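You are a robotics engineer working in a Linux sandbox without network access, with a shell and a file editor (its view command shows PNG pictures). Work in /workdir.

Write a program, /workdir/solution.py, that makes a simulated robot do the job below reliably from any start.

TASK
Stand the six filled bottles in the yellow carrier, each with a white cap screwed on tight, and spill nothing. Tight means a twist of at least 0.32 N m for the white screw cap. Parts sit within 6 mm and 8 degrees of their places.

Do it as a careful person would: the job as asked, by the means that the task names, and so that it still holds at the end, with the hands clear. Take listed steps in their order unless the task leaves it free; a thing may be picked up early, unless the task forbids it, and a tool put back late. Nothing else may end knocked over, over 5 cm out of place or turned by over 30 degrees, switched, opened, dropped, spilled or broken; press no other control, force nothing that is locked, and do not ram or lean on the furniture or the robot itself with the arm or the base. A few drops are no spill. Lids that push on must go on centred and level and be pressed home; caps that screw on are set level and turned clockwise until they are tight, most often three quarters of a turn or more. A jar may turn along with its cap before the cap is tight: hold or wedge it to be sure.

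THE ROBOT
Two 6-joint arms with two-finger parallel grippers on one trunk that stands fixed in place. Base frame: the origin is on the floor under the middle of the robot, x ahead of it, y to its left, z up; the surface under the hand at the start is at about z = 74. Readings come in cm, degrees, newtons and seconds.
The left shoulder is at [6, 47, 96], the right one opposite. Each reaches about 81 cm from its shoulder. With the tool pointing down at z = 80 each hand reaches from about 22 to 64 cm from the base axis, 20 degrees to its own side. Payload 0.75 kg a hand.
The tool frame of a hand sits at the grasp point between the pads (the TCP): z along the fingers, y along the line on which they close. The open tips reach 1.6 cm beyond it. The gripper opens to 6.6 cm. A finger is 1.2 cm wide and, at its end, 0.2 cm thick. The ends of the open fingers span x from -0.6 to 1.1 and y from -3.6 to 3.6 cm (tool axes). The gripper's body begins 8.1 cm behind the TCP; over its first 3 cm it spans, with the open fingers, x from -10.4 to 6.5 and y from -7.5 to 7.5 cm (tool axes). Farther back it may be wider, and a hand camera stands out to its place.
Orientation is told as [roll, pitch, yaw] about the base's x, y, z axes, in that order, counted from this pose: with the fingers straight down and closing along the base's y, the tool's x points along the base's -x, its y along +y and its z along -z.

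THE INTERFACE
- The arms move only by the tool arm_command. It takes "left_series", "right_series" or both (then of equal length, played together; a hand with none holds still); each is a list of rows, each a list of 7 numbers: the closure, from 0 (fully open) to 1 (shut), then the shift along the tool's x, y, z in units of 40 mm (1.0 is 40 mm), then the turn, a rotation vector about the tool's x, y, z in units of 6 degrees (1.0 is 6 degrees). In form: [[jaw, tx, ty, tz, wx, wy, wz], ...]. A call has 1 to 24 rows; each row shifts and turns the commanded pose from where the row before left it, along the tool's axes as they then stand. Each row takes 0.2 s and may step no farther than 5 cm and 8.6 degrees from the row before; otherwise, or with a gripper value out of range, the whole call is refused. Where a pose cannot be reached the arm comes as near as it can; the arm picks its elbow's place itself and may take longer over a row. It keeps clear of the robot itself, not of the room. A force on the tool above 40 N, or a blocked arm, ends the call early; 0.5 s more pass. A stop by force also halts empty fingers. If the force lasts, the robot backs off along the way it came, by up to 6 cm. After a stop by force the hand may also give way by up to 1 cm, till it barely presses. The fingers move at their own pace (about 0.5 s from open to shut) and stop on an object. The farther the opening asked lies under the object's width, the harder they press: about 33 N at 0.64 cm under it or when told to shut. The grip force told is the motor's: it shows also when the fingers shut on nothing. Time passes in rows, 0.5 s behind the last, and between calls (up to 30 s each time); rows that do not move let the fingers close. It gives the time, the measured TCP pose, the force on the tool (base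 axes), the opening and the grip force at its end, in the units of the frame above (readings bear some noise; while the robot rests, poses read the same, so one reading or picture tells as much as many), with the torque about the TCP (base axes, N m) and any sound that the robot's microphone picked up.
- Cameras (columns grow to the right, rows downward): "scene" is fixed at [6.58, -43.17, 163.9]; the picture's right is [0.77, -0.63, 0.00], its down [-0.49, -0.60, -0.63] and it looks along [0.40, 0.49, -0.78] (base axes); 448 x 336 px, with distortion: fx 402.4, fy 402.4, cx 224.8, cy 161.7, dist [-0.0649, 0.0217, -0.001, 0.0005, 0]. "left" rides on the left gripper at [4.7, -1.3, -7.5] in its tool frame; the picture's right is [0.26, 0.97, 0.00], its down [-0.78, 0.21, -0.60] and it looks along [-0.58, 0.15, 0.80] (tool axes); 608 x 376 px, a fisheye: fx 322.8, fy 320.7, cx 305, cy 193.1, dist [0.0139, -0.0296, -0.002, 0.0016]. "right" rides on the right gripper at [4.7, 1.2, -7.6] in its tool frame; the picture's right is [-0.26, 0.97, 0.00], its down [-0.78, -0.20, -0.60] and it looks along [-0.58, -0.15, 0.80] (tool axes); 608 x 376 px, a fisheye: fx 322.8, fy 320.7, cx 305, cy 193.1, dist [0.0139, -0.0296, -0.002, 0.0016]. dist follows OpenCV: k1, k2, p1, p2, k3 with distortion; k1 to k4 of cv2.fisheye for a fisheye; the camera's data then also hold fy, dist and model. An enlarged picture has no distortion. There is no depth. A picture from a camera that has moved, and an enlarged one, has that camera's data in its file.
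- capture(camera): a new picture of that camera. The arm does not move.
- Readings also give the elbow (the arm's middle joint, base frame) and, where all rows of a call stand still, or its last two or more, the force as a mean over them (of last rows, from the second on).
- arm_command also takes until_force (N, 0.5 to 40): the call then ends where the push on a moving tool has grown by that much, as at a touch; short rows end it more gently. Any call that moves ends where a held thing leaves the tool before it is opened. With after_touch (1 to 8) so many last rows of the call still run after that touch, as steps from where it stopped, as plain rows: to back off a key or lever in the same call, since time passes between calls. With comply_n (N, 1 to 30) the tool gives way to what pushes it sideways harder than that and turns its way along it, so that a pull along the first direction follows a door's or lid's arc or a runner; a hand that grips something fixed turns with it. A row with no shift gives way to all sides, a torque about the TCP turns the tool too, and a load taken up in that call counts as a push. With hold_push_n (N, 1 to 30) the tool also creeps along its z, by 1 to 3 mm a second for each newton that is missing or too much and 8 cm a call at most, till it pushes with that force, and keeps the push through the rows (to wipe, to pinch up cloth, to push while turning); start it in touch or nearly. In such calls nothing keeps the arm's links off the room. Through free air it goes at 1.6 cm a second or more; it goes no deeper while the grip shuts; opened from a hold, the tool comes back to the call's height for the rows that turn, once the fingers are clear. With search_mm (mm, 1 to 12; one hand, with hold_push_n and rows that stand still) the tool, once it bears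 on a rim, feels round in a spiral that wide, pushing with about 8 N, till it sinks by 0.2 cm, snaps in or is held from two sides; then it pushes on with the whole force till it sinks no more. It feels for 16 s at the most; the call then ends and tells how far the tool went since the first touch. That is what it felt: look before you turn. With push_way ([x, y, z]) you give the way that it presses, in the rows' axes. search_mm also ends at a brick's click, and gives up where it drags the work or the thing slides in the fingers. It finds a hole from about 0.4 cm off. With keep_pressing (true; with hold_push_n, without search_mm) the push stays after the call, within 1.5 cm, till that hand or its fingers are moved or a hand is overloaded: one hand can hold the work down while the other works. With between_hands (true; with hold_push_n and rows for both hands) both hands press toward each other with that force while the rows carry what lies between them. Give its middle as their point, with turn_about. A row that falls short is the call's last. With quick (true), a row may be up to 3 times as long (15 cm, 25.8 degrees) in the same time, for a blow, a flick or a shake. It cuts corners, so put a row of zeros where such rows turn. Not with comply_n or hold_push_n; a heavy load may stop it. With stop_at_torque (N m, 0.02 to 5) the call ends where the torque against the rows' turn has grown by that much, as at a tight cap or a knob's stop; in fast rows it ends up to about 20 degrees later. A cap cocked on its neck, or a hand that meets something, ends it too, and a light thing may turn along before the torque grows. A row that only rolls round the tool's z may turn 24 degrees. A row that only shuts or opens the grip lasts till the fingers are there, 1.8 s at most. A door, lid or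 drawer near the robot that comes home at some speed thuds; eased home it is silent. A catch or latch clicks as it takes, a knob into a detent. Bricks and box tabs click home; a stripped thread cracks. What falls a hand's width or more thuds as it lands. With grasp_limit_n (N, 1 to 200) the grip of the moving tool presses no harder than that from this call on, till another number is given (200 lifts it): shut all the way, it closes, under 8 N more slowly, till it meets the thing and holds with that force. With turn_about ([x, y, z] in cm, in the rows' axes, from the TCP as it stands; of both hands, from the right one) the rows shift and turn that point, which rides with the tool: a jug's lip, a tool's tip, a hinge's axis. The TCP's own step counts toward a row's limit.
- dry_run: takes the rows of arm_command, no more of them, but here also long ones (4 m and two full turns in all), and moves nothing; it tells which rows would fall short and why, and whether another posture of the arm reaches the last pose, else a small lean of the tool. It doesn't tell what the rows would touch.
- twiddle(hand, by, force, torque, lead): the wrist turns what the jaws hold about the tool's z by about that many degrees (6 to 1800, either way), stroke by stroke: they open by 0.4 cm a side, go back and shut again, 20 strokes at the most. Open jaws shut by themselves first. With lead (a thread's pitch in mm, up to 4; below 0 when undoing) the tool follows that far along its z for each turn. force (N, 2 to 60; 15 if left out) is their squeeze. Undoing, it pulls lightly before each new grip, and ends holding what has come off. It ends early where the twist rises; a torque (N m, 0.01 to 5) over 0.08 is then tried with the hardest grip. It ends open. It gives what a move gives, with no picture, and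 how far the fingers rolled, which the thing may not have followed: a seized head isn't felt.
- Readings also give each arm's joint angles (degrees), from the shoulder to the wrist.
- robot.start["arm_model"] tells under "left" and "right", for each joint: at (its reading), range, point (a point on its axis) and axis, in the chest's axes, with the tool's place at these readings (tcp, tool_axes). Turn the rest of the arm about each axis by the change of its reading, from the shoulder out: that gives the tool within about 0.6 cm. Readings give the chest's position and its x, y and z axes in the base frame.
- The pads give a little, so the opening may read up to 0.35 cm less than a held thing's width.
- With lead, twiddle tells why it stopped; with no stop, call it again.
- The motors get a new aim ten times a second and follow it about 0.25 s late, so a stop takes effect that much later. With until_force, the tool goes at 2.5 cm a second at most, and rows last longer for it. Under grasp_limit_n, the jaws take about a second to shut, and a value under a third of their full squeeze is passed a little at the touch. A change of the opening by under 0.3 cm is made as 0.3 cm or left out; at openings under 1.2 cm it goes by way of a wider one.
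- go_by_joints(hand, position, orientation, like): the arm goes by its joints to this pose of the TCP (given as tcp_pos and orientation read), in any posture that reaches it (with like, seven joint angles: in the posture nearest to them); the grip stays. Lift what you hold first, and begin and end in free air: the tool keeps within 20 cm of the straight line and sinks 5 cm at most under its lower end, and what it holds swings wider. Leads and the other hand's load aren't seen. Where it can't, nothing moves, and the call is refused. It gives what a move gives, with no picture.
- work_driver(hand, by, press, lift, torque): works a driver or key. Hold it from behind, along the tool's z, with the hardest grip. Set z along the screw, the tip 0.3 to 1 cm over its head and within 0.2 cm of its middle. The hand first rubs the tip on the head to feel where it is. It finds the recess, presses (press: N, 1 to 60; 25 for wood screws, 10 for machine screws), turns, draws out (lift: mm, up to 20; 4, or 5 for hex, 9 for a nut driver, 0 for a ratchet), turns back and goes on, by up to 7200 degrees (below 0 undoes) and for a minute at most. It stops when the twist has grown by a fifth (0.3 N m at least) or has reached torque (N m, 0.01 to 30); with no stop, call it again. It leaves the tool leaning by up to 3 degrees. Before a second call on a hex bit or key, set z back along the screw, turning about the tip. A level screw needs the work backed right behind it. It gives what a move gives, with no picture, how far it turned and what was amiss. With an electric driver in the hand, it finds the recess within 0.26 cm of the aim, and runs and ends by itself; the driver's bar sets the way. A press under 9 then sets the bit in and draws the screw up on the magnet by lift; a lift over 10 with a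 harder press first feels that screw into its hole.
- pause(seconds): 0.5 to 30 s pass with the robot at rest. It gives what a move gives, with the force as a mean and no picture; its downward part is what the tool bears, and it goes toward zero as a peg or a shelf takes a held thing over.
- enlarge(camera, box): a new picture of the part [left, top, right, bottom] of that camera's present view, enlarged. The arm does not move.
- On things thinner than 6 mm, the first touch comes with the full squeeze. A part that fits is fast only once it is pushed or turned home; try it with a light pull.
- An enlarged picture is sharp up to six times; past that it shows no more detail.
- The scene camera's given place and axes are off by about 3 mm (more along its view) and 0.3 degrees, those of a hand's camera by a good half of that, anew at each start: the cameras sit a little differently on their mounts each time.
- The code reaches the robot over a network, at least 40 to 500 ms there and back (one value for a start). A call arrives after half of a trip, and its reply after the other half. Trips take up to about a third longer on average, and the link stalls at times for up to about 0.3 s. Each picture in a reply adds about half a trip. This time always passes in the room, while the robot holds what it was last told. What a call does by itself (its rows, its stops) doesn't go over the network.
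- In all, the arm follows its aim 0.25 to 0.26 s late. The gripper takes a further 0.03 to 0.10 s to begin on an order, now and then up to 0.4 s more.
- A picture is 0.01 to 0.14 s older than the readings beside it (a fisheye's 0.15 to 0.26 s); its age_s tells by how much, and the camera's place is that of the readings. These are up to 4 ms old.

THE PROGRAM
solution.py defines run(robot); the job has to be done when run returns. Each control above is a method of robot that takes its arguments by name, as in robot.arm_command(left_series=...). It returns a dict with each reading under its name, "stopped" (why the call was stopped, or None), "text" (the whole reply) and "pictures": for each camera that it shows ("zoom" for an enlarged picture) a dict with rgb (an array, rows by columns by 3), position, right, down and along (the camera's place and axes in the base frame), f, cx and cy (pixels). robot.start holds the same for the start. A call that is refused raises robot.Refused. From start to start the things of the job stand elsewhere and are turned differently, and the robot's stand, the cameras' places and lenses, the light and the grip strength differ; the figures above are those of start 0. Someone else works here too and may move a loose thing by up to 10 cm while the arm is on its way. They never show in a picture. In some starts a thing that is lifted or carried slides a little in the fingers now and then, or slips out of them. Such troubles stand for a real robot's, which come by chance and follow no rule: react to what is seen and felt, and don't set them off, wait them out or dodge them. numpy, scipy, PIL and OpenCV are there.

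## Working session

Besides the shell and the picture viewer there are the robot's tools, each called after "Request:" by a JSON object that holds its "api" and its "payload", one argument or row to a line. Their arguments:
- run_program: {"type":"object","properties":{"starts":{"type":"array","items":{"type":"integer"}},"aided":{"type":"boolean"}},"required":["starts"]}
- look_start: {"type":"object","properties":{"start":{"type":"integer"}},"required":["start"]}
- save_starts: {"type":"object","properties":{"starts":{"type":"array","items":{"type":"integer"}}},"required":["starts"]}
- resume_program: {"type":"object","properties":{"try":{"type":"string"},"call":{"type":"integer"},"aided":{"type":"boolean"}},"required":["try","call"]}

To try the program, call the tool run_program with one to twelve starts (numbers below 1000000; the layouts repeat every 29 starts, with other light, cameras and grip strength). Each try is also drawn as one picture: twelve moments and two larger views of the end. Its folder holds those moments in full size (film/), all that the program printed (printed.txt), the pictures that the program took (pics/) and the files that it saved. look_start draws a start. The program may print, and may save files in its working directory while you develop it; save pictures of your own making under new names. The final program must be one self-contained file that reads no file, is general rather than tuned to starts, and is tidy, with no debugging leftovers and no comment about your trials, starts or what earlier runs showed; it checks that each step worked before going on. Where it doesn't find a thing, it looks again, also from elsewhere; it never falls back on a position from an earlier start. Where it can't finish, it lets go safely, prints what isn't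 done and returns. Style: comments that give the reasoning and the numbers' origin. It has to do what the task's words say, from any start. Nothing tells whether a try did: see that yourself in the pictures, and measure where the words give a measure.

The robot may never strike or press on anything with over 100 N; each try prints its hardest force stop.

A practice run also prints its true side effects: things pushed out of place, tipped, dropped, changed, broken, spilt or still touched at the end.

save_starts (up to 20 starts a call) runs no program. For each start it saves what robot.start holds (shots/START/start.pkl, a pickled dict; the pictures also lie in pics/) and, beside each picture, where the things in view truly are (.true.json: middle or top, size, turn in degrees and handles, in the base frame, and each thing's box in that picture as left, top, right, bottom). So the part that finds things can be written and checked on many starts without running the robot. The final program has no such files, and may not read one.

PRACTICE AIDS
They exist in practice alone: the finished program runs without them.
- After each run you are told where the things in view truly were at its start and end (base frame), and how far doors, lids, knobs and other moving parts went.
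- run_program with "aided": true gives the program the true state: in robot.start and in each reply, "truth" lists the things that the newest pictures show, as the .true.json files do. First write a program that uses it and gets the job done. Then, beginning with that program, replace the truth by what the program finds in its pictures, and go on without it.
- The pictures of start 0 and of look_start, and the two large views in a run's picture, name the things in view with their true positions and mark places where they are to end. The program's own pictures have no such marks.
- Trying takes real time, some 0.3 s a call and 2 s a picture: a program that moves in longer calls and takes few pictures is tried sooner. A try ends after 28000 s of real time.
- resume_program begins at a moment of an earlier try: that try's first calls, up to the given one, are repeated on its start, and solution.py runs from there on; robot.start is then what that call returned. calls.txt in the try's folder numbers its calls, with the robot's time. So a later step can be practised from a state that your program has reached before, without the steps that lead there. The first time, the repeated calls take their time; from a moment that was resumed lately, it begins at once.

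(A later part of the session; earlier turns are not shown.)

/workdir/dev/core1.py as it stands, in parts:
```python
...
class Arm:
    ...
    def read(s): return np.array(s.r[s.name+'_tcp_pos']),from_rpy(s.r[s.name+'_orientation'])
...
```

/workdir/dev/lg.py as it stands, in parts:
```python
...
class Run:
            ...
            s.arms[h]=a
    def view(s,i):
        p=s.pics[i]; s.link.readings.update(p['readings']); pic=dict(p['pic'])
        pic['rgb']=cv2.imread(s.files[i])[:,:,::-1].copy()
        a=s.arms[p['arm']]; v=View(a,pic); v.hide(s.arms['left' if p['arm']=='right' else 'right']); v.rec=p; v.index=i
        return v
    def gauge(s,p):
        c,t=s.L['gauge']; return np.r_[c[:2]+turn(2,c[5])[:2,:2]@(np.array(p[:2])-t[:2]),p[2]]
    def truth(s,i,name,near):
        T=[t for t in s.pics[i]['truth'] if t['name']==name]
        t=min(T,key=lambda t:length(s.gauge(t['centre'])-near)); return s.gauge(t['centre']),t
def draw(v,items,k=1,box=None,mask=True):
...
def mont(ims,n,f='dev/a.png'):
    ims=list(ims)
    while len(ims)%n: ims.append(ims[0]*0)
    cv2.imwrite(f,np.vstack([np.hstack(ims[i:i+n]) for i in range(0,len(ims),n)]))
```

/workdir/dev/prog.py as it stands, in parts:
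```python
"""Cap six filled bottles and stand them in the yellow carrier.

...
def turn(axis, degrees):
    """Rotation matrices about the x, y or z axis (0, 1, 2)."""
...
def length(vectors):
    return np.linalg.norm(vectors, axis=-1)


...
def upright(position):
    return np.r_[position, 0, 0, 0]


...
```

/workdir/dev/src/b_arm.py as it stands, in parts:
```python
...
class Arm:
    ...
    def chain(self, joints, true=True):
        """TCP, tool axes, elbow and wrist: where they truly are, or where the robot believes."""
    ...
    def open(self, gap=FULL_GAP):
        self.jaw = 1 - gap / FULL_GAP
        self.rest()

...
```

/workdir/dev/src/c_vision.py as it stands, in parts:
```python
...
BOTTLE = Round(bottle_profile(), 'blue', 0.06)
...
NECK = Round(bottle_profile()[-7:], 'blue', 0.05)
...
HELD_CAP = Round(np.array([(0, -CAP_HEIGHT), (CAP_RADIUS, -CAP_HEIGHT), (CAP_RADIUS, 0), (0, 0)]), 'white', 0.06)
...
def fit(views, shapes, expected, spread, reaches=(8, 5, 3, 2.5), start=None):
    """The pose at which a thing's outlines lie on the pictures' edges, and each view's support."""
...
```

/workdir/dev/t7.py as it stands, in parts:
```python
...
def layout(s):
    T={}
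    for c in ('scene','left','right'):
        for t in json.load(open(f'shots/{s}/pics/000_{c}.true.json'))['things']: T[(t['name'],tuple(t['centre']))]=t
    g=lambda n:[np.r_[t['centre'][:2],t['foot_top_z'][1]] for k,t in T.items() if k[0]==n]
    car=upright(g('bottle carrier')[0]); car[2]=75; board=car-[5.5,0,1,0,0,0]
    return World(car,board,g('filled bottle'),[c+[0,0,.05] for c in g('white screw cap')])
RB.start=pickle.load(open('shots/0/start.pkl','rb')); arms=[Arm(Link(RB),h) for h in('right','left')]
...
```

View /workdir/dev/a.png

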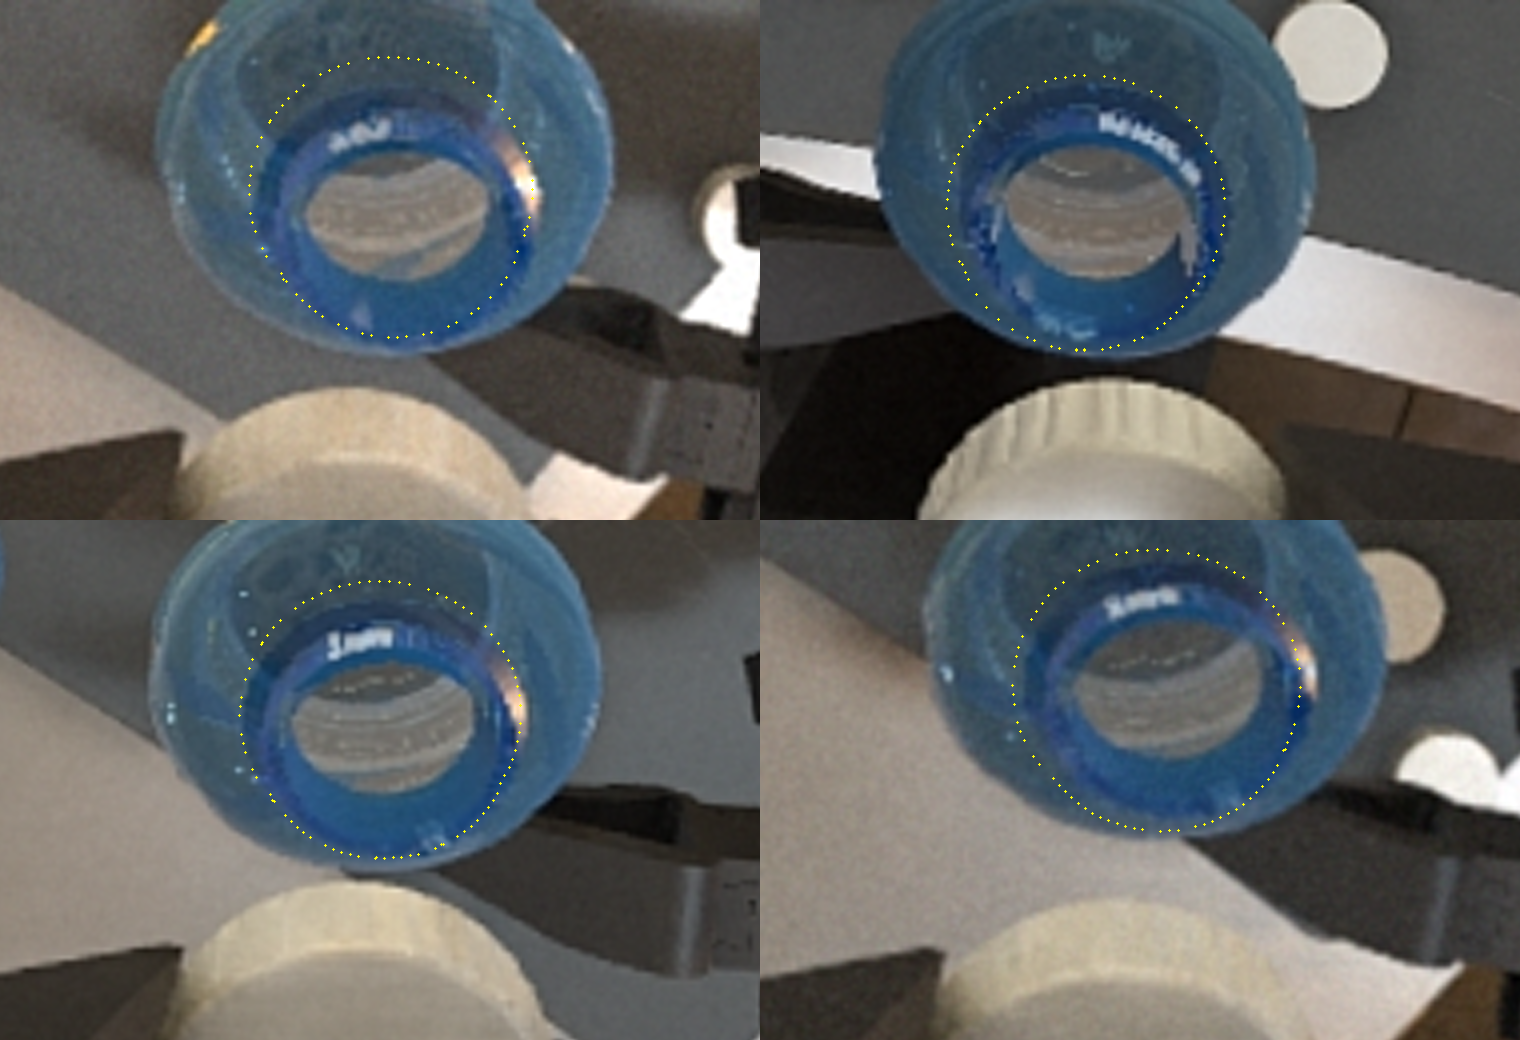

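```bash
cd /workdir; cat > /tmp/a.py <<'EOF'
import sys; sys.path.insert(0,'dev')
from lg import *
class Bore:
    def __init__(s,r,top,depth): s.r,s.top,s.depth=r,top,depth; s.layer,s.contrast='grey',0.1
    def outline(s,eye):
        n=np.tile(turn(2,np.arange(0,360,4.0))[:,:,0],(2,1)); z=np.repeat([-s.top,-s.depth],90)
        p=s.r*n+z[:,None]*Z
        o=eye+(p-eye)*((z[::-1]-eye[2])/(z-eye[2]))[:,None]
        k=length(o[:,:2])<s.r
        return p[k],n[k]
V=[]
for s in (1,3,7,10):
    R=Run(f'012_start{s}')
    for i,p in enumerate(R.pics):
        if p['tag'].endswith('set_cap'):
            v=R.view(i); v.layers['grey']=-v.layers['blue']; f=p['fits']
            t=R.truth(i,'filled bottle',f[0][2][:3]-11.7*Z)[0]+11.7*Z
            c=R.truth(i,'white screw cap',f[1][2][:3])[0]
            off=(f[1][2][:3]-c)*[1,1,0]
            V.append((s,i,v,t,off,f))
ims=[]
for r,top,d in [(1.1,0,2.1),(1.1,0,1.8),(1.15,0,2.1),(1.05,0,2.1),(1.1,0,2.4),(1.15,0,2.4),(1.2,0,2.4),(1.2,0,2.7)]:
    B=Bore(r,top,d); E=[];S=[]
    for s,i,v,t,off,f in V:
        p,sup=fit([v],[B],upright(t),[.5,.5,0,0,0,0],(10,6,4,2.5)); ax=v.arm.chain(v.joints)[1]
        E.append((p[:3]-t-off)@ax); S.append(sup[0])
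    print(r,top,d,np.mean(E,0),np.std(E,0),np.mean(S).round(2))
E=[]
for s,i,v,t,off,f in V:
    p,sup=fit([v],[BOTTLE],upright(t),[.5,.5,0,0,0,0],(10,6,4,2.5)); ax=v.arm.chain(v.joints)[1]
    E.append((p[:3]-t-off)@ax); print(s,i,E[-1],sup)
print(np.mean(E,0),np.std(E,0))
EOF
python /tmp/a.py
```

```text
1.1 0 2.1 [-0.06 -0.01 -0.  ] [0.07 0.08 0.  ] 0.42
1.1 0 1.8 [-0.06 -0.01 -0.  ] [0.07 0.08 0.  ] 0.41
1.15 0 2.1 [-0.06  0.   -0.  ] [0.18 0.08 0.  ] 0.42
1.05 0 2.1 [-0.02 -0.03 -0.  ] [0.06 0.11 0.  ] 0.42
1.1 0 2.4 [-0.06 -0.01 -0.  ] [0.07 0.08 0.  ] 0.43
1.15 0 2.4 [-0.08 -0.02 -0.  ] [0.12 0.09 0.  ] 0.41
1.2 0 2.4 [-0.13 -0.01 -0.  ] [0.12 0.09 0.  ] 0.45
1.2 0 2.7 [-0.13 -0.01 -0.  ] [0.12 0.09 0.  ] 0.44
1 27 [ 0.   -0.14 -0.  ] [0.4]
1 28 [ 0.17 -0.16 -0.  ] [0.44]
1 29 [ 0.18 -0.19 -0.  ] [0.6]
3 26 [ 0.1   0.14 -0.  ] [0.38]
3 27 [ 0.3   0.16 -0.  ] [0.62]
3 28 [ 0.09  0.11 -0.  ] [0.31]
7 26 [ 0.03 -0.04 -0.  ] [0.82]
7 27 [0.08 0.05 0.  ] [0.68]
7 28 [ 0.09 -0.03  0.  ] [0.72]
10 27 [ 0.06 -0.05 -0.  ] [0.64]
10 28 [ 0.03 -0.18 -0.  ] [0.52]
10 29 [0.16 0.03 0.  ] [0.68]
10 51 [ 0.14 -0.06 -0.  ] [0.56]
10 52 [ 0.14 -0.02  0.  ] [0.52]
10 53 [ 0.15 -0.09 -0.  ] [0.56]
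[ 0.12 -0.03 -0.  ] [0.07 0.11 0.  ]
```

```bash
cd /workdir; python - <<'EOF'
s=open('/tmp/a.py').read()
s=s[:s.index('ims=[]')]
open('/tmp/b0.py','w').write(s)
EOF
cat > /tmp/b.py <<'EOF'
exec(open('/tmp/b0.py').read())
res=[]
for r in (0.9,0.95,1.0,1.05,1.1):
  for d in (1.5,2.1,2.6,3.0,3.4):
    B=Bore(r,0,d); E=[];S=[]
    for s,i,v,t,off,f in V[::2]:
        p,sup=fit([v],[B],upright(t),[.5,.5,0,0,0,0],(10,6,4,2.5)); ax=v.arm.chain(v.joints)[1]
        E.append((p[:3]-t-off)@ax); S.append(sup[0])
    print(r,d,np.mean(E,0),np.std(E,0),np.mean(S).round(2))
B=Bore(1.1,0,2.1); ims=[]
for s,i,v,t,off,f in V[0:12:3]:
    p,sup=fit([v],[B],upright(t),[.5,.5,0,0,0,0],(10,6,4,2.5))
    ims.append(draw(v,[(B,p)],4,(220,0,410,130),True))
mont(ims,2)
EOF
python /tmp/b.py
```

```text
0.9 1.5 [ 0.14 -0.1  -0.  ] [0.06 0.13 0.  ] 0.35
0.9 2.1 [ 0.14 -0.1  -0.  ] [0.06 0.13 0.  ] 0.34
0.9 2.6 [ 0.13 -0.11 -0.  ] [0.06 0.13 0.  ] 0.36
0.9 3.0 [ 0.13 -0.1  -0.  ] [0.06 0.13 0.  ] 0.35
0.9 3.4 [ 0.14 -0.1  -0.  ] [0.06 0.13 0.  ] 0.37
0.95 1.5 [ 0.09 -0.06 -0.  ] [0.05 0.09 0.  ] 0.4
0.95 2.1 [ 0.09 -0.07 -0.  ] [0.05 0.09 0.  ] 0.4
0.95 2.6 [ 0.08 -0.07 -0.  ] [0.06 0.09 0.  ] 0.38
0.95 3.0 [ 0.08 -0.07 -0.  ] [0.06 0.09 0.  ] 0.36
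0.95 3.4 [ 0.08 -0.07 -0.  ] [0.06 0.09 0.  ] 0.34
1.0 1.5 [ 0.06 -0.07 -0.  ] [0.1  0.11 0.  ] 0.42
1.0 2.1 [ 0.06 -0.07 -0.  ] [0.1  0.11 0.  ] 0.42
1.0 2.6 [ 0.06 -0.08 -0.  ] [0.1  0.11 0.  ] 0.43
1.0 3.0 [ 0.06 -0.08 -0.  ] [0.1  0.11 0.  ] 0.38
1.0 3.4 [ 0.06 -0.08 -0.  ] [0.1  0.11 0.  ] 0.37
1.05 1.5 [-0.01 -0.08 -0.  ] [0.07 0.12 0.  ] 0.4
1.05 2.1 [-0.01 -0.08 -0.  ] [0.07 0.12 0.  ] 0.38
1.05 2.6 [-0.01 -0.08 -0.  ] [0.07 0.12 0.  ] 0.4
1.05 3.0 [-0.01 -0.08 -0.  ] [0.07 0.12 0.  ] 0.4
1.05 3.4 [-0.01 -0.08 -0.  ] [0.07 0.12 0.  ] 0.38
1.1 1.5 [-0.04 -0.05 -0.  ] [0.08 0.08 0.  ] 0.36
1.1 2.1 [-0.04 -0.05 -0.  ] [0.08 0.08 0.  ] 0.36
1.1 2.6 [-0.04 -0.05 -0.  ] [0.08 0.08 0.  ] 0.37
1.1 3.0 [-0.04 -0.05 -0.  ] [0.08 0.08 0.  ] 0.35
1.1 3.4 [-0.04 -0.05 -0.  ] [0.09 0.08 0.  ] 0.37
```

View /workdir/dev/a.png

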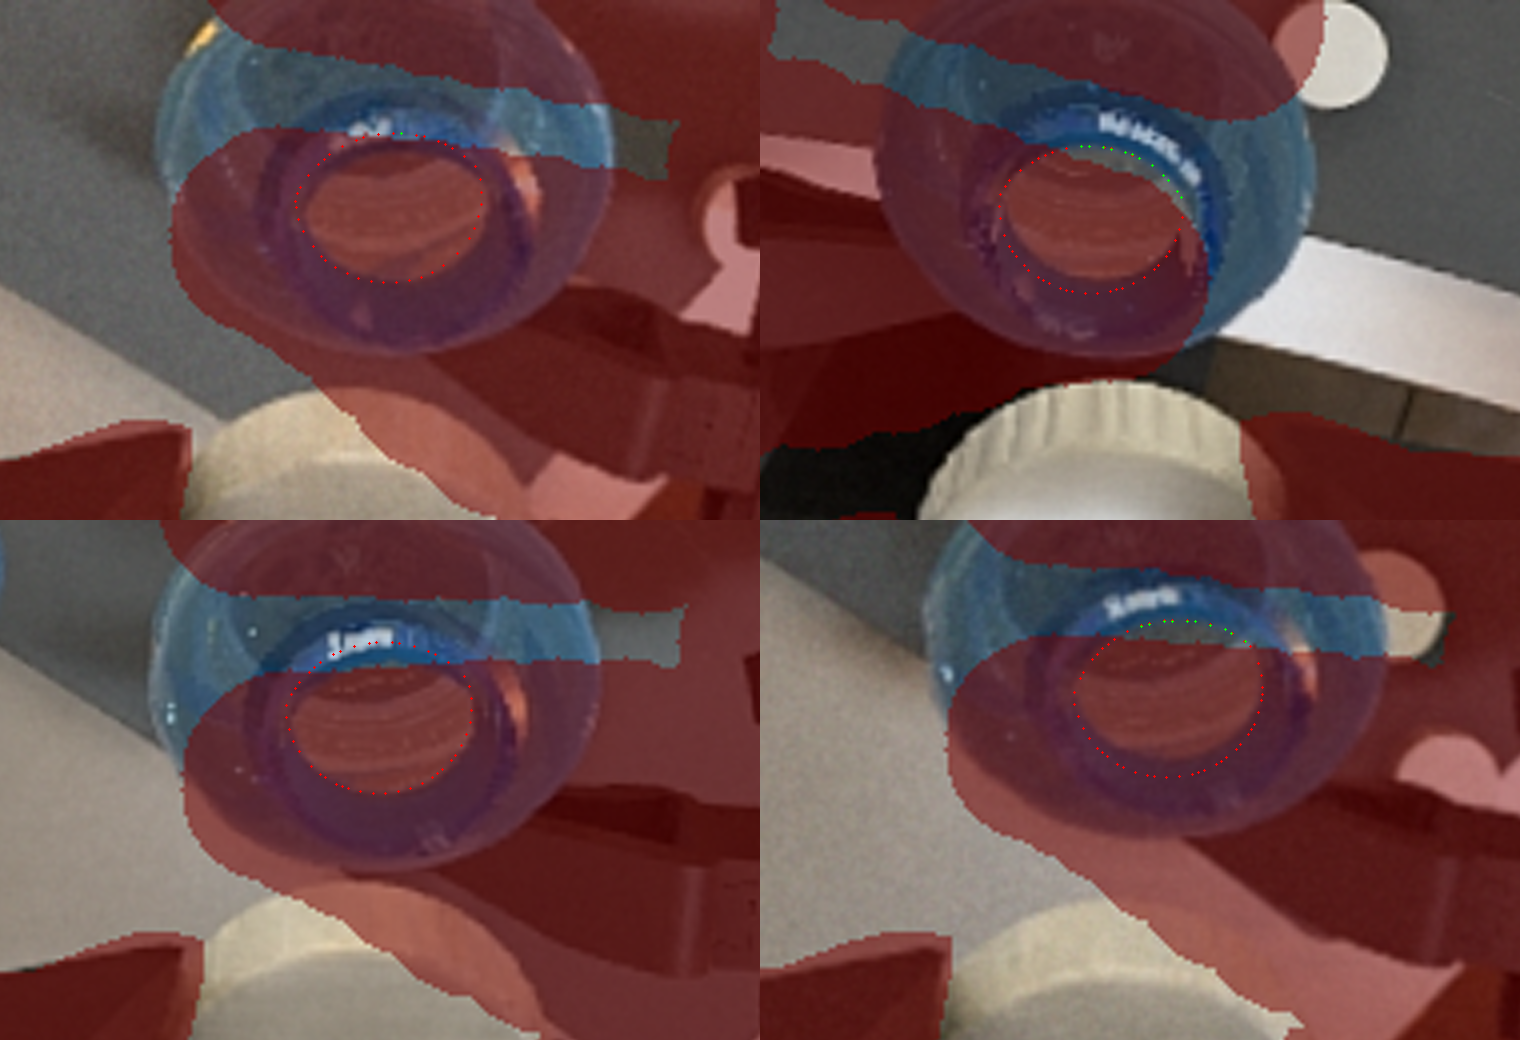

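```bash
cd /workdir; sed -i 's/    def view(s,i):/    def view(s,i,hide=True):/; s/v.hide(s.arms\[.left. if p\[.arm.\]==.right. else .right.\]);/hide and v.hide(s.arms["left" if p["arm"]=="right" else "right"]);/' dev/lg.py; sed -i 's/v=R.view(i)/v=R.view(i,False)/' /tmp/b0.py; cat > /tmp/b.py <<'EOF'
exec(open('/tmp/b0.py').read())
res=[]
for r in (1.0,1.05,1.1,1.15):
  for d in (1.8,2.1,2.4,2.7,3.0):
    B=Bore(r,0,d); E=[];S=[]
    for s,i,v,t,off,f in V:
        p,sup=fit([v],[B],upright(t),[.5,.5,0,0,0,0],(10,6,4,2.5)); ax=v.arm.chain(v.joints)[1]
        E.append((p[:3]-t-off)@ax); S.append(sup[0])
    print(r,d,np.mean(E,0),np.std(E,0),np.mean(S).round(2))
for sh in BOTTLE,NECK:
  E=[];S=[]
  for s,i,v,t,off,f in V:
    p,sup=fit([v],[sh],upright(t),[.5,.5,0,0,0,0],(10,6,4,2.5)); ax=v.arm.chain(v.joints)[1]
    E.append((p[:3]-t-off)@ax); S.append(sup[0])
  print(np.mean(E,0),np.std(E,0),np.array(S))
for s,i,v,t,off,f in V:
    p0=f[1][1]; p,sup=fit([v],[HELD_CAP],p0,[0.1, 0.1, 0.05, 0, 0, 0], (8, 5, 3, 2.5)); pos,ax=v.arm.chain(v.joints)[:2]
    print(s,(p[:3]-pos)@ax,(f[1][2][:3]-pos)@ax,sup)
EOF
python /tmp/b.py
```

```text
1.0 1.8 [ 0.03 -0.03 -0.  ] [0.04 0.09 0.  ] 0.65
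1.0 2.1 [ 0.02 -0.02 -0.  ] [0.04 0.09 0.  ] 0.63
1.0 2.4 [-0.   -0.07 -0.  ] [0.04 0.08 0.  ] 0.57
1.0 2.7 [-0.03 -0.1  -0.  ] [0.06 0.08 0.  ] 0.48
1.0 3.0 [-0.03 -0.1  -0.  ] [0.06 0.09 0.  ] 0.4
1.05 1.8 [-0.02 -0.01 -0.  ] [0.04 0.07 0.  ] 0.49
1.05 2.1 [-0.02 -0.01 -0.  ] [0.04 0.07 0.  ] 0.59
1.05 2.4 [-0.03 -0.01 -0.  ] [0.04 0.07 0.  ] 0.69
1.05 2.7 [-0.04 -0.02 -0.  ] [0.04 0.08 0.  ] 0.64
1.05 3.0 [-0.05 -0.05 -0.  ] [0.04 0.07 0.  ] 0.51
1.1 1.8 [-0.02 -0.01 -0.  ] [0.1  0.08 0.  ] 0.39
1.1 2.1 [-0.07 -0.   -0.  ] [0.06 0.06 0.  ] 0.43
1.1 2.4 [-0.07  0.01 -0.  ] [0.04 0.07 0.  ] 0.54
1.1 2.7 [-0.07  0.01 -0.  ] [0.04 0.07 0.  ] 0.68
1.1 3.0 [-0.08  0.01 -0.  ] [0.04 0.07 0.  ] 0.73
1.15 1.8 [-0.   -0.03 -0.  ] [0.18 0.09 0.  ] 0.35
1.15 2.1 [-0.01 -0.02 -0.  ] [0.16 0.09 0.  ] 0.39
1.15 2.4 [-0.05 -0.01  0.  ] [0.12 0.08 0.  ] 0.43
1.15 2.7 [-0.11  0.03  0.  ] [0.05 0.08 0.  ] 0.44
1.15 3.0 [-0.1   0.04  0.  ] [0.04 0.07 0.  ] 0.58
[ 0.24 -0.02 -0.  ] [0.05 0.12 0.  ] [0.58 0.64 0.58 0.66 0.67 0.53 0.61 0.58 0.65 0.54 0.5  0.64 0.47 0.63 0.52]
[-0.19 -0.07  0.  ] [0.1  0.09 0.  ] [0.47 0.39 0.33 0.52 0.43 0.37 0.39 0.38 0.49 0.31 0.33 0.43 0.37 0.35 0.24]
1 [-0.04  0.15  0.49] [-0.05  0.13  0.48] [0.56]
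1 [-0.03  0.15  0.49] [-0.04  0.14  0.49] [0.53]
1 [-0.03  0.16  0.5 ] [-0.05  0.13  0.5 ] [0.48]
3 [-0.04  0.04  0.45] [-0.03  0.04  0.44] [0.8]
3 [-0.04  0.04  0.45] [-0.04  0.04  0.45] [0.97]
3 [-0.04  0.04  0.45] [-0.04  0.04  0.45] [0.89]
7 [0.09 0.04 0.46] [ 0.02 -0.03  0.48] [0.49]
7 [0.09 0.04 0.48] [ 0.03 -0.02  0.48] [0.45]
7 [0.1  0.03 0.46] [ 0.03 -0.03  0.48] [0.49]
10 [0.04 0.2  0.45] [0.04 0.19 0.47] [0.43]
10 [0.02 0.12 0.4 ] [-0.    0.2   0.46] [0.41]
10 [0.04 0.16 0.43] [-0.02  0.08  0.44] [0.45]
10 [0.03 0.13 0.46] [-0.02  0.07  0.48] [0.4]
10 [0.02 0.13 0.47] [-0.    0.1   0.48] [0.38]
10 [0.02 0.12 0.46] [0.01 0.11 0.46] [0.38]
```

```bash
cd /workdir; cat > /tmp/b.py <<'EOF'
exec(open('/tmp/b0.py').read())
B=Bore(1.05,0,2.4); ims=[]; E=[]
for s,i,v,t,off,f in V:
    v.hidden[:]=0
    p0=f[1][1]; p,sup=fit([v],[HELD_CAP],p0,[0.2, 0.2, 0.15, 0, 0, 0], (8, 5, 3, 2.5)); pos,ax=v.arm.chain(v.joints)[:2]
    q,sup2=fit([v],[B],upright(t),[.5,.5,0,0,0,0],(10,6,4,2.5))
    c=f[1][2][:3]-off
    e=((q[:3]-t)-(p[:3]-c)*[1,1,0])@ax; E.append(e)
    print(s,(p[:3]-pos)@ax,sup,sup2,e, (p[:3]-c)@ax)
    if len(E)%3==1: ims.append(draw(v,[(B,q),(HELD_CAP,p)],3,(220,0,410,230),True))
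print(np.mean(E,0),np.std(E,0))
mont(ims[:3]+ims[3:],3)
EOF
python /tmp/b.py
```

```text
1 [-0.05  0.16  0.52] [0.5] [0.71] [-0.08 -0.04  0.  ] [-0.19  0.21  0.04]
1 [-0.03  0.14  0.48] [0.51] [0.66] [-0.04 -0.12 -0.  ] [-0.19  0.28 -0.01]
1 [-0.04  0.16  0.52] [0.51] [0.62] [-0.04 -0.18 -0.  ] [-0.21  0.32  0.03]
3 [-0.04  0.05  0.45] [0.8] [0.7] [-0.03  0.1  -0.  ] [-0.05 -0.02  0.  ]
3 [-0.04  0.05  0.45] [0.82] [0.77] [ 0.04 -0.   -0.  ] [-0.06  0.02  0.  ]
3 [-0.04  0.05  0.46] [0.81] [0.8] [-0.01  0.04 -0.  ] [ 0.   -0.    0.01]
7 [0.07 0.05 0.55] [0.59] [0.69] [-0.06 -0.09  0.  ] [-0.07  0.16  0.07]
7 [0.06 0.06 0.58] [0.59] [0.69] [-0.03  0.01 -0.  ] [-0.05  0.07  0.1 ]
7 [0.06 0.06 0.6 ] [0.56] [0.73] [-0.03 -0.09  0.  ] [-0.03  0.18  0.12]
10 [0.03 0.16 0.42] [0.57] [0.68] [-0.07  0.01  0.  ] [ 0.05  0.14 -0.05]
10 [0.04 0.15 0.4 ] [0.49] [0.68] [-0.14 -0.11  0.  ] [ 0.08  0.19 -0.07]
10 [0.05 0.14 0.39] [0.5] [0.6] [-0.05 -0.02  0.  ] [ 0.05  0.13 -0.05]
10 [0.03 0.13 0.45] [0.47] [0.69] [-0.09 -0.05  0.  ] [ 0.06  0.2  -0.03]
10 [0.03 0.13 0.46] [0.43] [0.64] [-0.05 -0.02  0.  ] [ 0.13  0.15 -0.02]
10 [0.02 0.14 0.47] [0.46] [0.65] [-0.05 -0.05 -0.  ] [0.04 0.2  0.  ]
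[-0.05 -0.04 -0.  ] [0.04 0.07 0.  ]
```

View /workdir/dev/a.png

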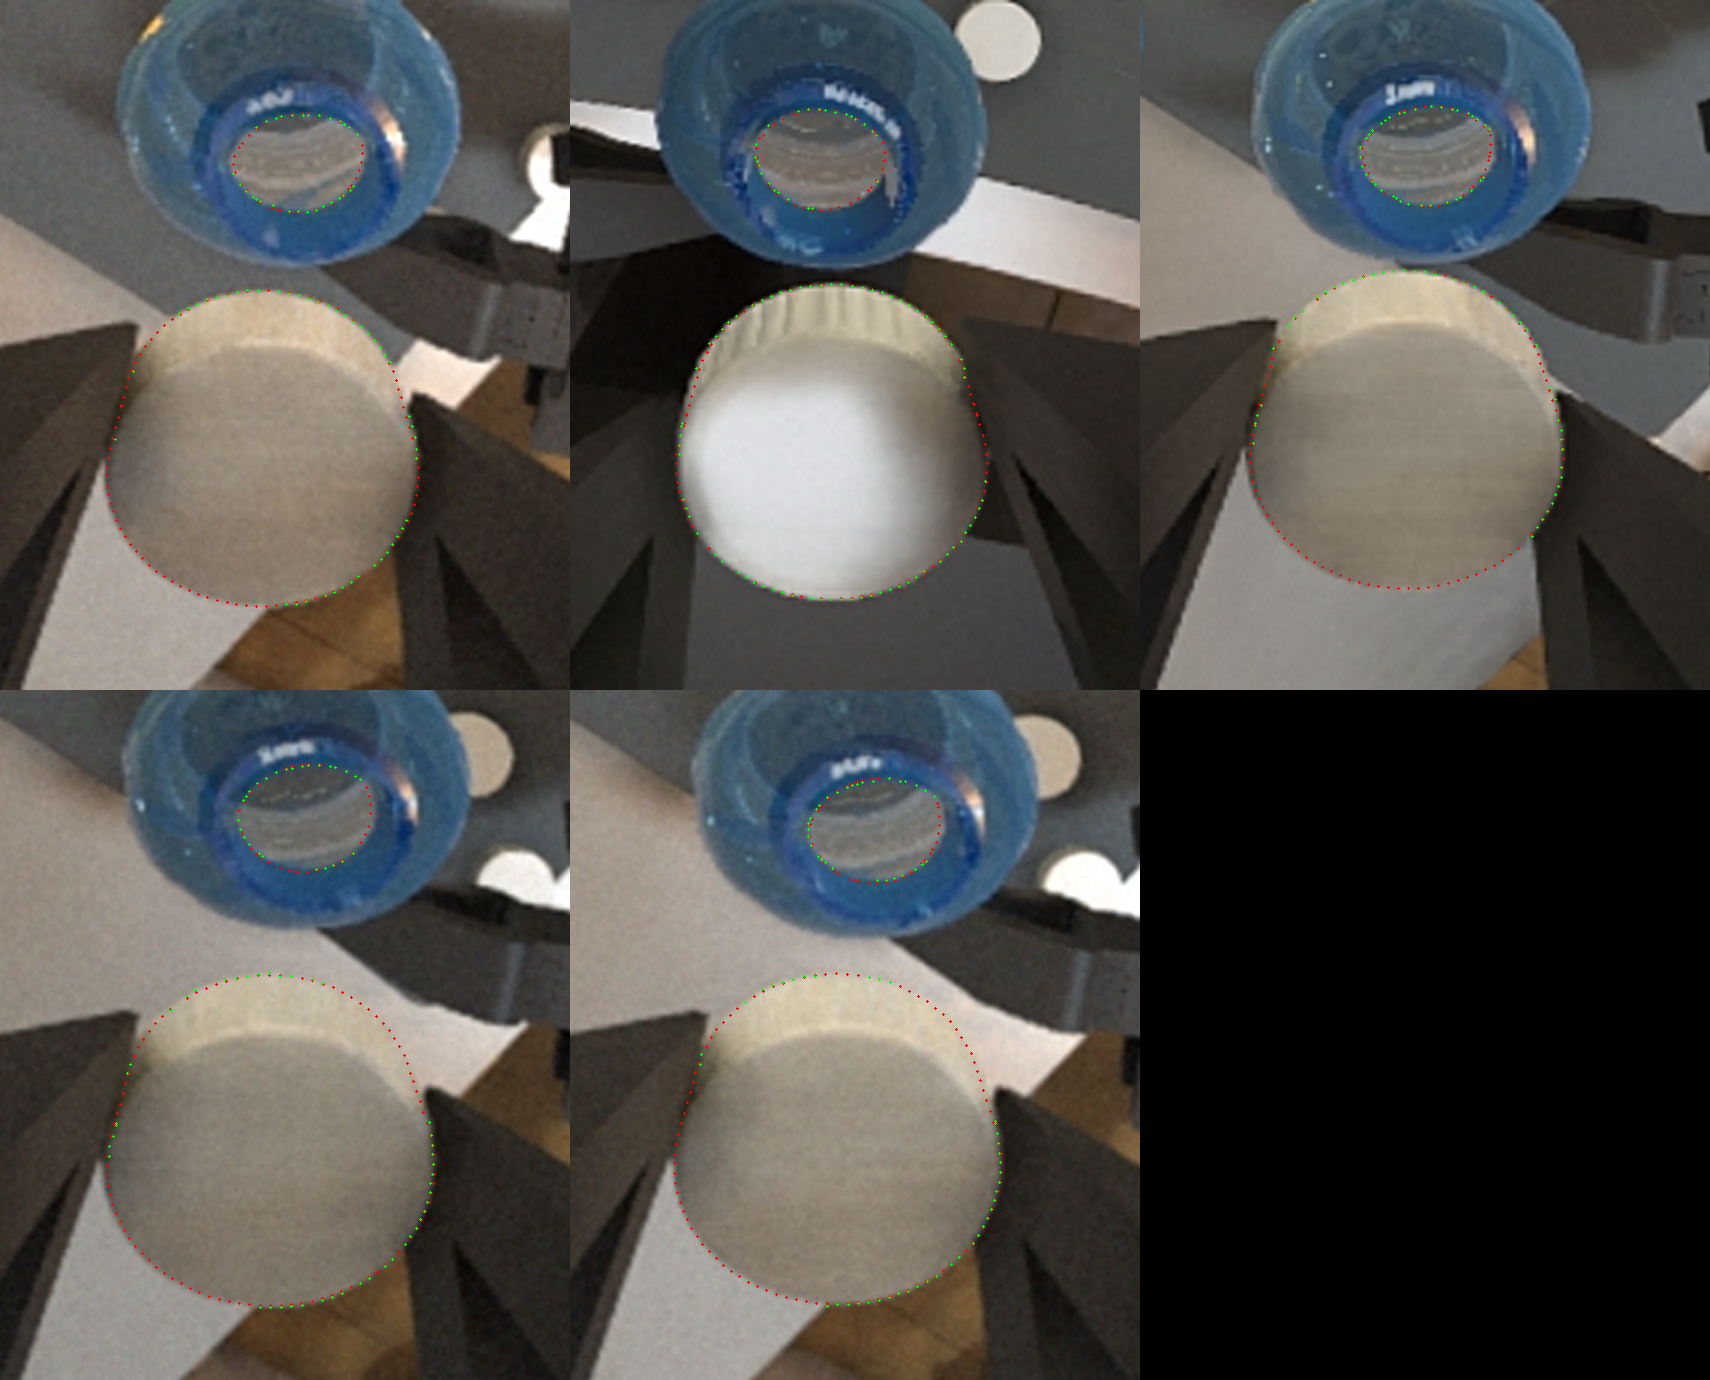

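```bash
cd /workdir; grep -E "#18[2-7] " runs/012_start1/log.txt | cut -c1-250; echo; grep -E "#18[1-9] |#19[0-2] " runs/012_start10/log.txt | cut -c1-330; cat runs/012_start10/printed.txt | head -30
```

```text
 318.2 #183  LOOK 36 survey.sweep.look_from left
 320.9 #184    glide.follow.send l 10  p [ 29.45  40.54 122.29] z [ 0.31 -0.13 -0.94] q [ 14.4 -26.1  85.3   0.5  99.8  14.7] F [ 1.4 -0.6  2.8] Tz 0.04 -0.01 gap 2.97 33.2  4s
 320.9 #184  STOCK [54.19 -3.95 75.    0.    0.    0.09] bottles [[45.7, -25.0, 98.4], [61.4, 15.6, 98.4], [59.1, -21.5, 98.4], [56.1, -31.0, 98.4], [57.1, 33.5, 97.4]] capped 0 filled [] caps [[42.6, -13.5, 76.4], [43.3, 7.3, 76.4], [35.8, 18.4, 76.
 320.9 #184  >> step
 320.9 #184  >> put_cap [43.3 21.2 76.4]
 325.8 #185    glide.follow.send l 9  p [ 44.26  20.49 105.36] z [ 0.37 -0.26 -0.89] q [35.6  3.7 91.5 -2.1 56.2 15.5] F [-0.5 -1.5  1.1] Tz -0.01 0.0 gap 2.97 33.4  6s
 326.8 #187  LOOK 37 _run_code.put_cap.approach left
 326.8 #187  CHECK [0.87 0.44 0.85 0.95 0.93] [0.85 1.   0.52 1.   1.  ]
 326.8 #187  TROUBLE put_cap a bottle is not where it was
 326.8 #187  TROUBLE step a bottle is not where it was

 365.1 #182  LOOK 37 _run_code.put_cap.approach left
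 365.1 #182  CHECK [0.56 0.67] [0.33 1.  ]
 368.3 #183    glide.follow.send l 10  p [35.67 -3.5  83.12] z [ 0. -0. -1.] q [59.8 58.3 38.8  0.2 81.1 -1.9] F [ 0.7 -1.   1.6] Tz 0.0 -0.02 gap 3.04 0.2  4s
 369.5 #185  LOOK 38 _run_code.put_cap.approach left
 369.5 #185  CHECK [] []
 370.9 #186    line.follow.send l 4  p [35.66 -3.47 82.72] z [ 0. -0. -1.] q [59.8 58.3 39.4  0.2 80.4 -1.9] F [-0.3  0.4  0.8] Tz 0.01 -0.01 gap 0.0 25.8 ['stopped in row 1 (left hand): the held thing left the tool; the commanded pose is now the measured one'] 1s
 370.9 #186  TROUBLE put_cap the left arm was stopped: stopped in row 1 (left hand): the held thing left the tool; the commanded pose is now the measured one
 370.9 #186  TROUBLE step the left arm was stopped: stopped in row 1 (left hand): the held thing left the tool; the commanded pose is now the measured one
 372.0 #187    glide.follow.send r 2  p [ 31.17 -40.26 121.53] z [ 0.32  0.07 -0.94] q [ 15.2 -23.9  84.9  -0.1 100.1  15.1] F [-1.1 -0.8 -2.4] Tz 0.06 -0.01 gap 6.59 0.0  1s
 377.7 #188    glide.follow.send l 24  p [ 29.78  41.53 122.39] z [ 0.33 -0.1  -0.94] q [ 11.9 -27.   85.8   1.8  99.2  12.7] F [ 1.5 -0.6  1. ] Tz 0.04 0.05 gap 0.0 25.5  4s
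 378.7 #189    glide.follow.send l 1  p [ 29.72  41.57 122.31] z [ 0.33 -0.1  -0.94] q [ 11.7 -27.   86.    1.9  99.3  12.6] F [ 0.5 -1.4  1.7] Tz 0.02 0.02 gap 0.0 26.4  1s
 378.7 #189  >> survey
 380.8 #190    glide.follow.send r 7  p [ 34.67 -41.35 118.56] z [ 0.04  0.03 -1.  ] q [  9.6  -9.9  76.4   2.5 110.8 -32.1] F [-1.3  0.6 -2.2] Tz -0.01 0.03 gap 6.59 0.1  1s
 382.1 #192  LOOK 39 survey.sweep.look_from right
Looking again: the cap does not go onto the neck
Looking again: the left arm was stopped: stopped in row 1 (left hand): the held thing left the tool; the commanded pose is now the measured one
Looking again: the cap does not go onto the neck
filled 0 real 882
```

```bash
cd /workdir; grep -E "#1(79|80|81) " runs/012_start10/log.txt | cut -c1-420; grep STOCK runs/012_start10/log.txt | cut -c1-420;  grep STOCK runs/012_start1/log.txt | cut -c1-420; cat > /tmp/a.py <<'EOF'
import sys; sys.path.insert(0,'dev')
from lg import *
R=Run('012_start10'); ims=[draw(R.view(i),[]) for i in (37,38)]
for i in (37,38,39,40,41,42,43,44,45,46):
    print(i,[(R.gauge(t['centre']).round(1).tolist(),t['tilt']) for t in R.pics[i]['truth'] if 'cap' in t['name']])
R=Run('012_start1'); v=R.view(37); ims.append(draw(v,[(BOTTLE,upright(b),(0,255,255)) for b in v.rec['world']['bottles']]))
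print(v.rec['world']['bottles'])
v=R.view(35); ims.append(draw(v,[]))
mont(ims,2)
EOF
python /tmp/a.py
```

```text
 357.1 #179    glide.follow.send l 11  p [ 29.7   40.78 122.11] z [ 0.32 -0.08 -0.94] q [ 15.  -26.4  85.8   0.   99.6  14.9] F [ 2.1 -1.2  2.2] Tz 0.04 0.02 gap 2.96 33.0  4s
 357.1 #179  STOCK [54.62 -8.62 75.    0.    0.    0.36] bottles [[60.7, -24.4, 98.4], [46.9, -34.4, 98.4], [59.5, -35.0, 98.4]] capped 0 filled [] caps [[36.3, -14.9, 76.4], [35.0, 15.9, 76.4], [45.3, -26.2, 76.4], [39.7, 13.3, 76.4], [53.9, -24.6, 76.4]]
 357.1 #179  >> step
 357.1 #179  >> put_cap [35.3 -3.7 76.4]
 363.8 #180    glide.follow.send l 17  p [ 35.35  -4.66 104.83] z [ 0.17 -0.32 -0.93] q [60.5 37.8 37.9  0.8 81.5 -1.3] F [-2.7  4.8 -1.8] Tz 0.03 0.02 gap 2.96 32.8  10s
 169.5 #75   STOCK [54.6  -8.66 75.    0.    0.    0.37] bottles [[59.4, 8.9, 98.4], [46.9, -34.4, 98.4], [59.5, -35.1, 98.4], [60.8, -24.4, 98.4], [48.4, 16.7, 98.4], [58.2, 20.8, 98.4]] capped 0 filled [] caps [[40.6, 1.6, 76.4], [36.3, -15.0, 76.4], [45.3, -26.2, 76.4], [39.7, 13.3, 76.4], [35.0, 15.9, 76.4], [53.8, -24.6, 76.4]]
 357.1 #179  STOCK [54.62 -8.62 75.    0.    0.    0.36] bottles [[60.7, -24.4, 98.4], [46.9, -34.4, 98.4], [59.5, -35.0, 98.4]] capped 0 filled [] caps [[36.3, -14.9, 76.4], [35.0, 15.9, 76.4], [45.3, -26.2, 76.4], [39.7, 13.3, 76.4], [53.9, -24.6, 76.4]]
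 412.5 #212  STOCK [54.63 -8.65 75.    0.    0.    0.31] bottles [[59.5, -35.0, 98.4], [46.9, -34.4, 98.4], [45.9, 16.6, 98.4], [60.7, -24.4, 98.4], [59.4, 8.9, 98.4]] capped 0 filled [] caps [[45.3, -26.2, 76.4], [35.0, 15.9, 76.4], [36.3, -14.9, 76.4], [39.7, 13.3, 76.4], [53.8, -24.6, 76.4], [35.7, -3.3, 76.4]]
 565.5 #304  STOCK [54.63 -8.63 75.    0.    0.    0.31] bottles [[60.7, -24.4, 98.4], [46.9, -34.3, 98.4], [59.5, -35.0, 98.4]] capped 0 filled [] caps [[36.3, -14.9, 76.4], [45.4, -26.2, 76.4], [35.0, 15.9, 76.4], [39.7, 13.3, 76.4], [53.8, -24.5, 76.4]]
 154.0 #77   STOCK [54.16 -3.98 75.    0.    0.    0.05] bottles [[49.1, 16.0, 98.4], [61.4, 15.5, 98.4], [45.7, -25.0, 98.4], [59.1, -21.5, 98.4], [56.1, -31.0, 98.4], [57.1, 33.5, 97.4]] capped 0 filled [] caps [[43.3, 7.3, 76.4], [42.6, -13.5, 76.4], [36.0, -3.7, 76.4], [34.2, 3.3, 76.4], [35.8, 18.4, 76.4], [33.9, 12.4, 76.4]]
 320.9 #184  STOCK [54.19 -3.95 75.    0.    0.    0.09] bottles [[45.7, -25.0, 98.4], [61.4, 15.6, 98.4], [59.1, -21.5, 98.4], [56.1, -31.0, 98.4], [57.1, 33.5, 97.4]] capped 0 filled [] caps [[42.6, -13.5, 76.4], [43.3, 7.3, 76.4], [35.8, 18.4, 76.4], [33.9, 12.4, 76.4], [34.2, 3.3, 76.4]]
 359.2 #212  STOCK [54.2  -3.95 75.    0.    0.    0.14] bottles [[45.7, -25.0, 98.4], [61.4, 15.6, 98.4], [59.2, -21.5, 98.4], [56.2, -31.0, 98.4], [57.1, 33.5, 97.4]] capped 0 filled [] caps [[42.6, -13.5, 76.4], [43.3, 7.3, 76.4], [35.8, 18.4, 76.4], [33.9, 12.4, 76.4], [34.2, 3.3, 76.4]]
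 397.8 #240  STOCK [54.21 -3.95 75.    0.    0.    0.08] bottles [[45.7, -25.0, 98.4], [59.2, -21.5, 98.4], [61.5, 15.6, 98.4], [56.2, -31.0, 98.4], [57.1, 33.5, 97.4]] capped 0 filled [] caps [[42.6, -13.5, 76.4], [43.3, 7.3, 76.4], [35.8, 18.4, 76.4], [33.9, 12.4, 76.4], [34.2, 3.3, 76.4]]
37 [([35.0, 15.9, 75.7], 0), ([39.8, 13.2, 75.7], 0), ([53.9, -24.6, 75.7], 0), ([36.3, -15.0, 75.7], 0), ([35.7, -4.9, 103.8], 21), ([45.4, -26.2, 75.7], 0)]
38 [([35.0, 15.9, 75.7], 0), ([39.8, 13.2, 75.7], 0), ([53.9, -24.6, 75.7], 0), ([36.3, -15.0, 75.7], 0), ([35.8, -3.3, 75.7], 0), ([45.4, -26.2, 75.7], 0)]
39 [([35.0, 15.9, 75.7], 0), ([39.8, 13.2, 75.7], 0), ([53.9, -24.6, 75.7], 0), ([36.3, -15.0, 75.7], 0), ([35.8, -3.3, 75.7], 0), ([45.4, -26.2, 75.7], 0)]
40 [([35.0, 15.9, 75.7], 0), ([39.8, 13.2, 75.7], 0), ([53.9, -24.6, 75.7], 0), ([36.3, -15.0, 75.7], 0), ([35.8, -3.3, 75.7], 0), ([45.4, -26.2, 75.7], 0)]
41 [([35.0, 15.9, 75.7], 0), ([39.8, 13.2, 75.7], 0), ([53.9, -24.6, 75.7], 0), ([36.3, -15.0, 75.7], 0), ([35.8, -3.3, 75.7], 0), ([45.4, -26.2, 75.7], 0)]
42 [([35.0, 15.9, 75.7], 0), ([39.8, 13.2, 75.7], 0), ([53.9, -24.6, 75.7], 0), ([36.3, -15.0, 75.7], 0), ([35.8, -3.3, 75.7], 0), ([45.4, -26.2, 75.7], 0)]
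43 [([35.0, 15.9, 75.7], 0), ([39.8, 13.2, 75.7], 0), ([53.9, -24.6, 75.7], 0), ([36.3, -15.0, 75.7], 0), ([35.8, -3.3, 75.7], 0), ([45.4, -26.2, 75.7], 0)]
44 [([35.0, 15.9, 75.7], 0), ([39.8, 13.2, 75.7], 0), ([53.9, -24.6, 75.7], 0), ([36.3, -15.0, 75.7], 0), ([35.8, -3.3, 75.7], 0), ([45.4, -26.2, 75.7], 0)]
45 [([35.0, 15.9, 75.7], 0), ([39.8, 13.2, 75.7], 0), ([53.9, -24.6, 75.7], 0), ([36.3, -15.0, 75.7], 0), ([35.8, -3.3, 75.7], 0), ([45.4, -26.2, 75.7], 0)]
46 [([35.0, 15.9, 75.7], 0), ([39.8, 13.2, 75.7], 0), ([53.9, -24.6, 75.7], 0), ([36.3, -15.0, 75.7], 0), ([35.8, -3.3, 75.7], 0), ([45.4, -26.2, 75.7], 0)]
[array([ 45.69, -24.97,  98.4 ]), array([61.42, 15.57, 98.4 ]), array([ 59.13, -21.46,  98.4 ]), array([ 56.13, -31.01,  98.4 ]), array([57.12, 33.48, 97.4 ])]
```

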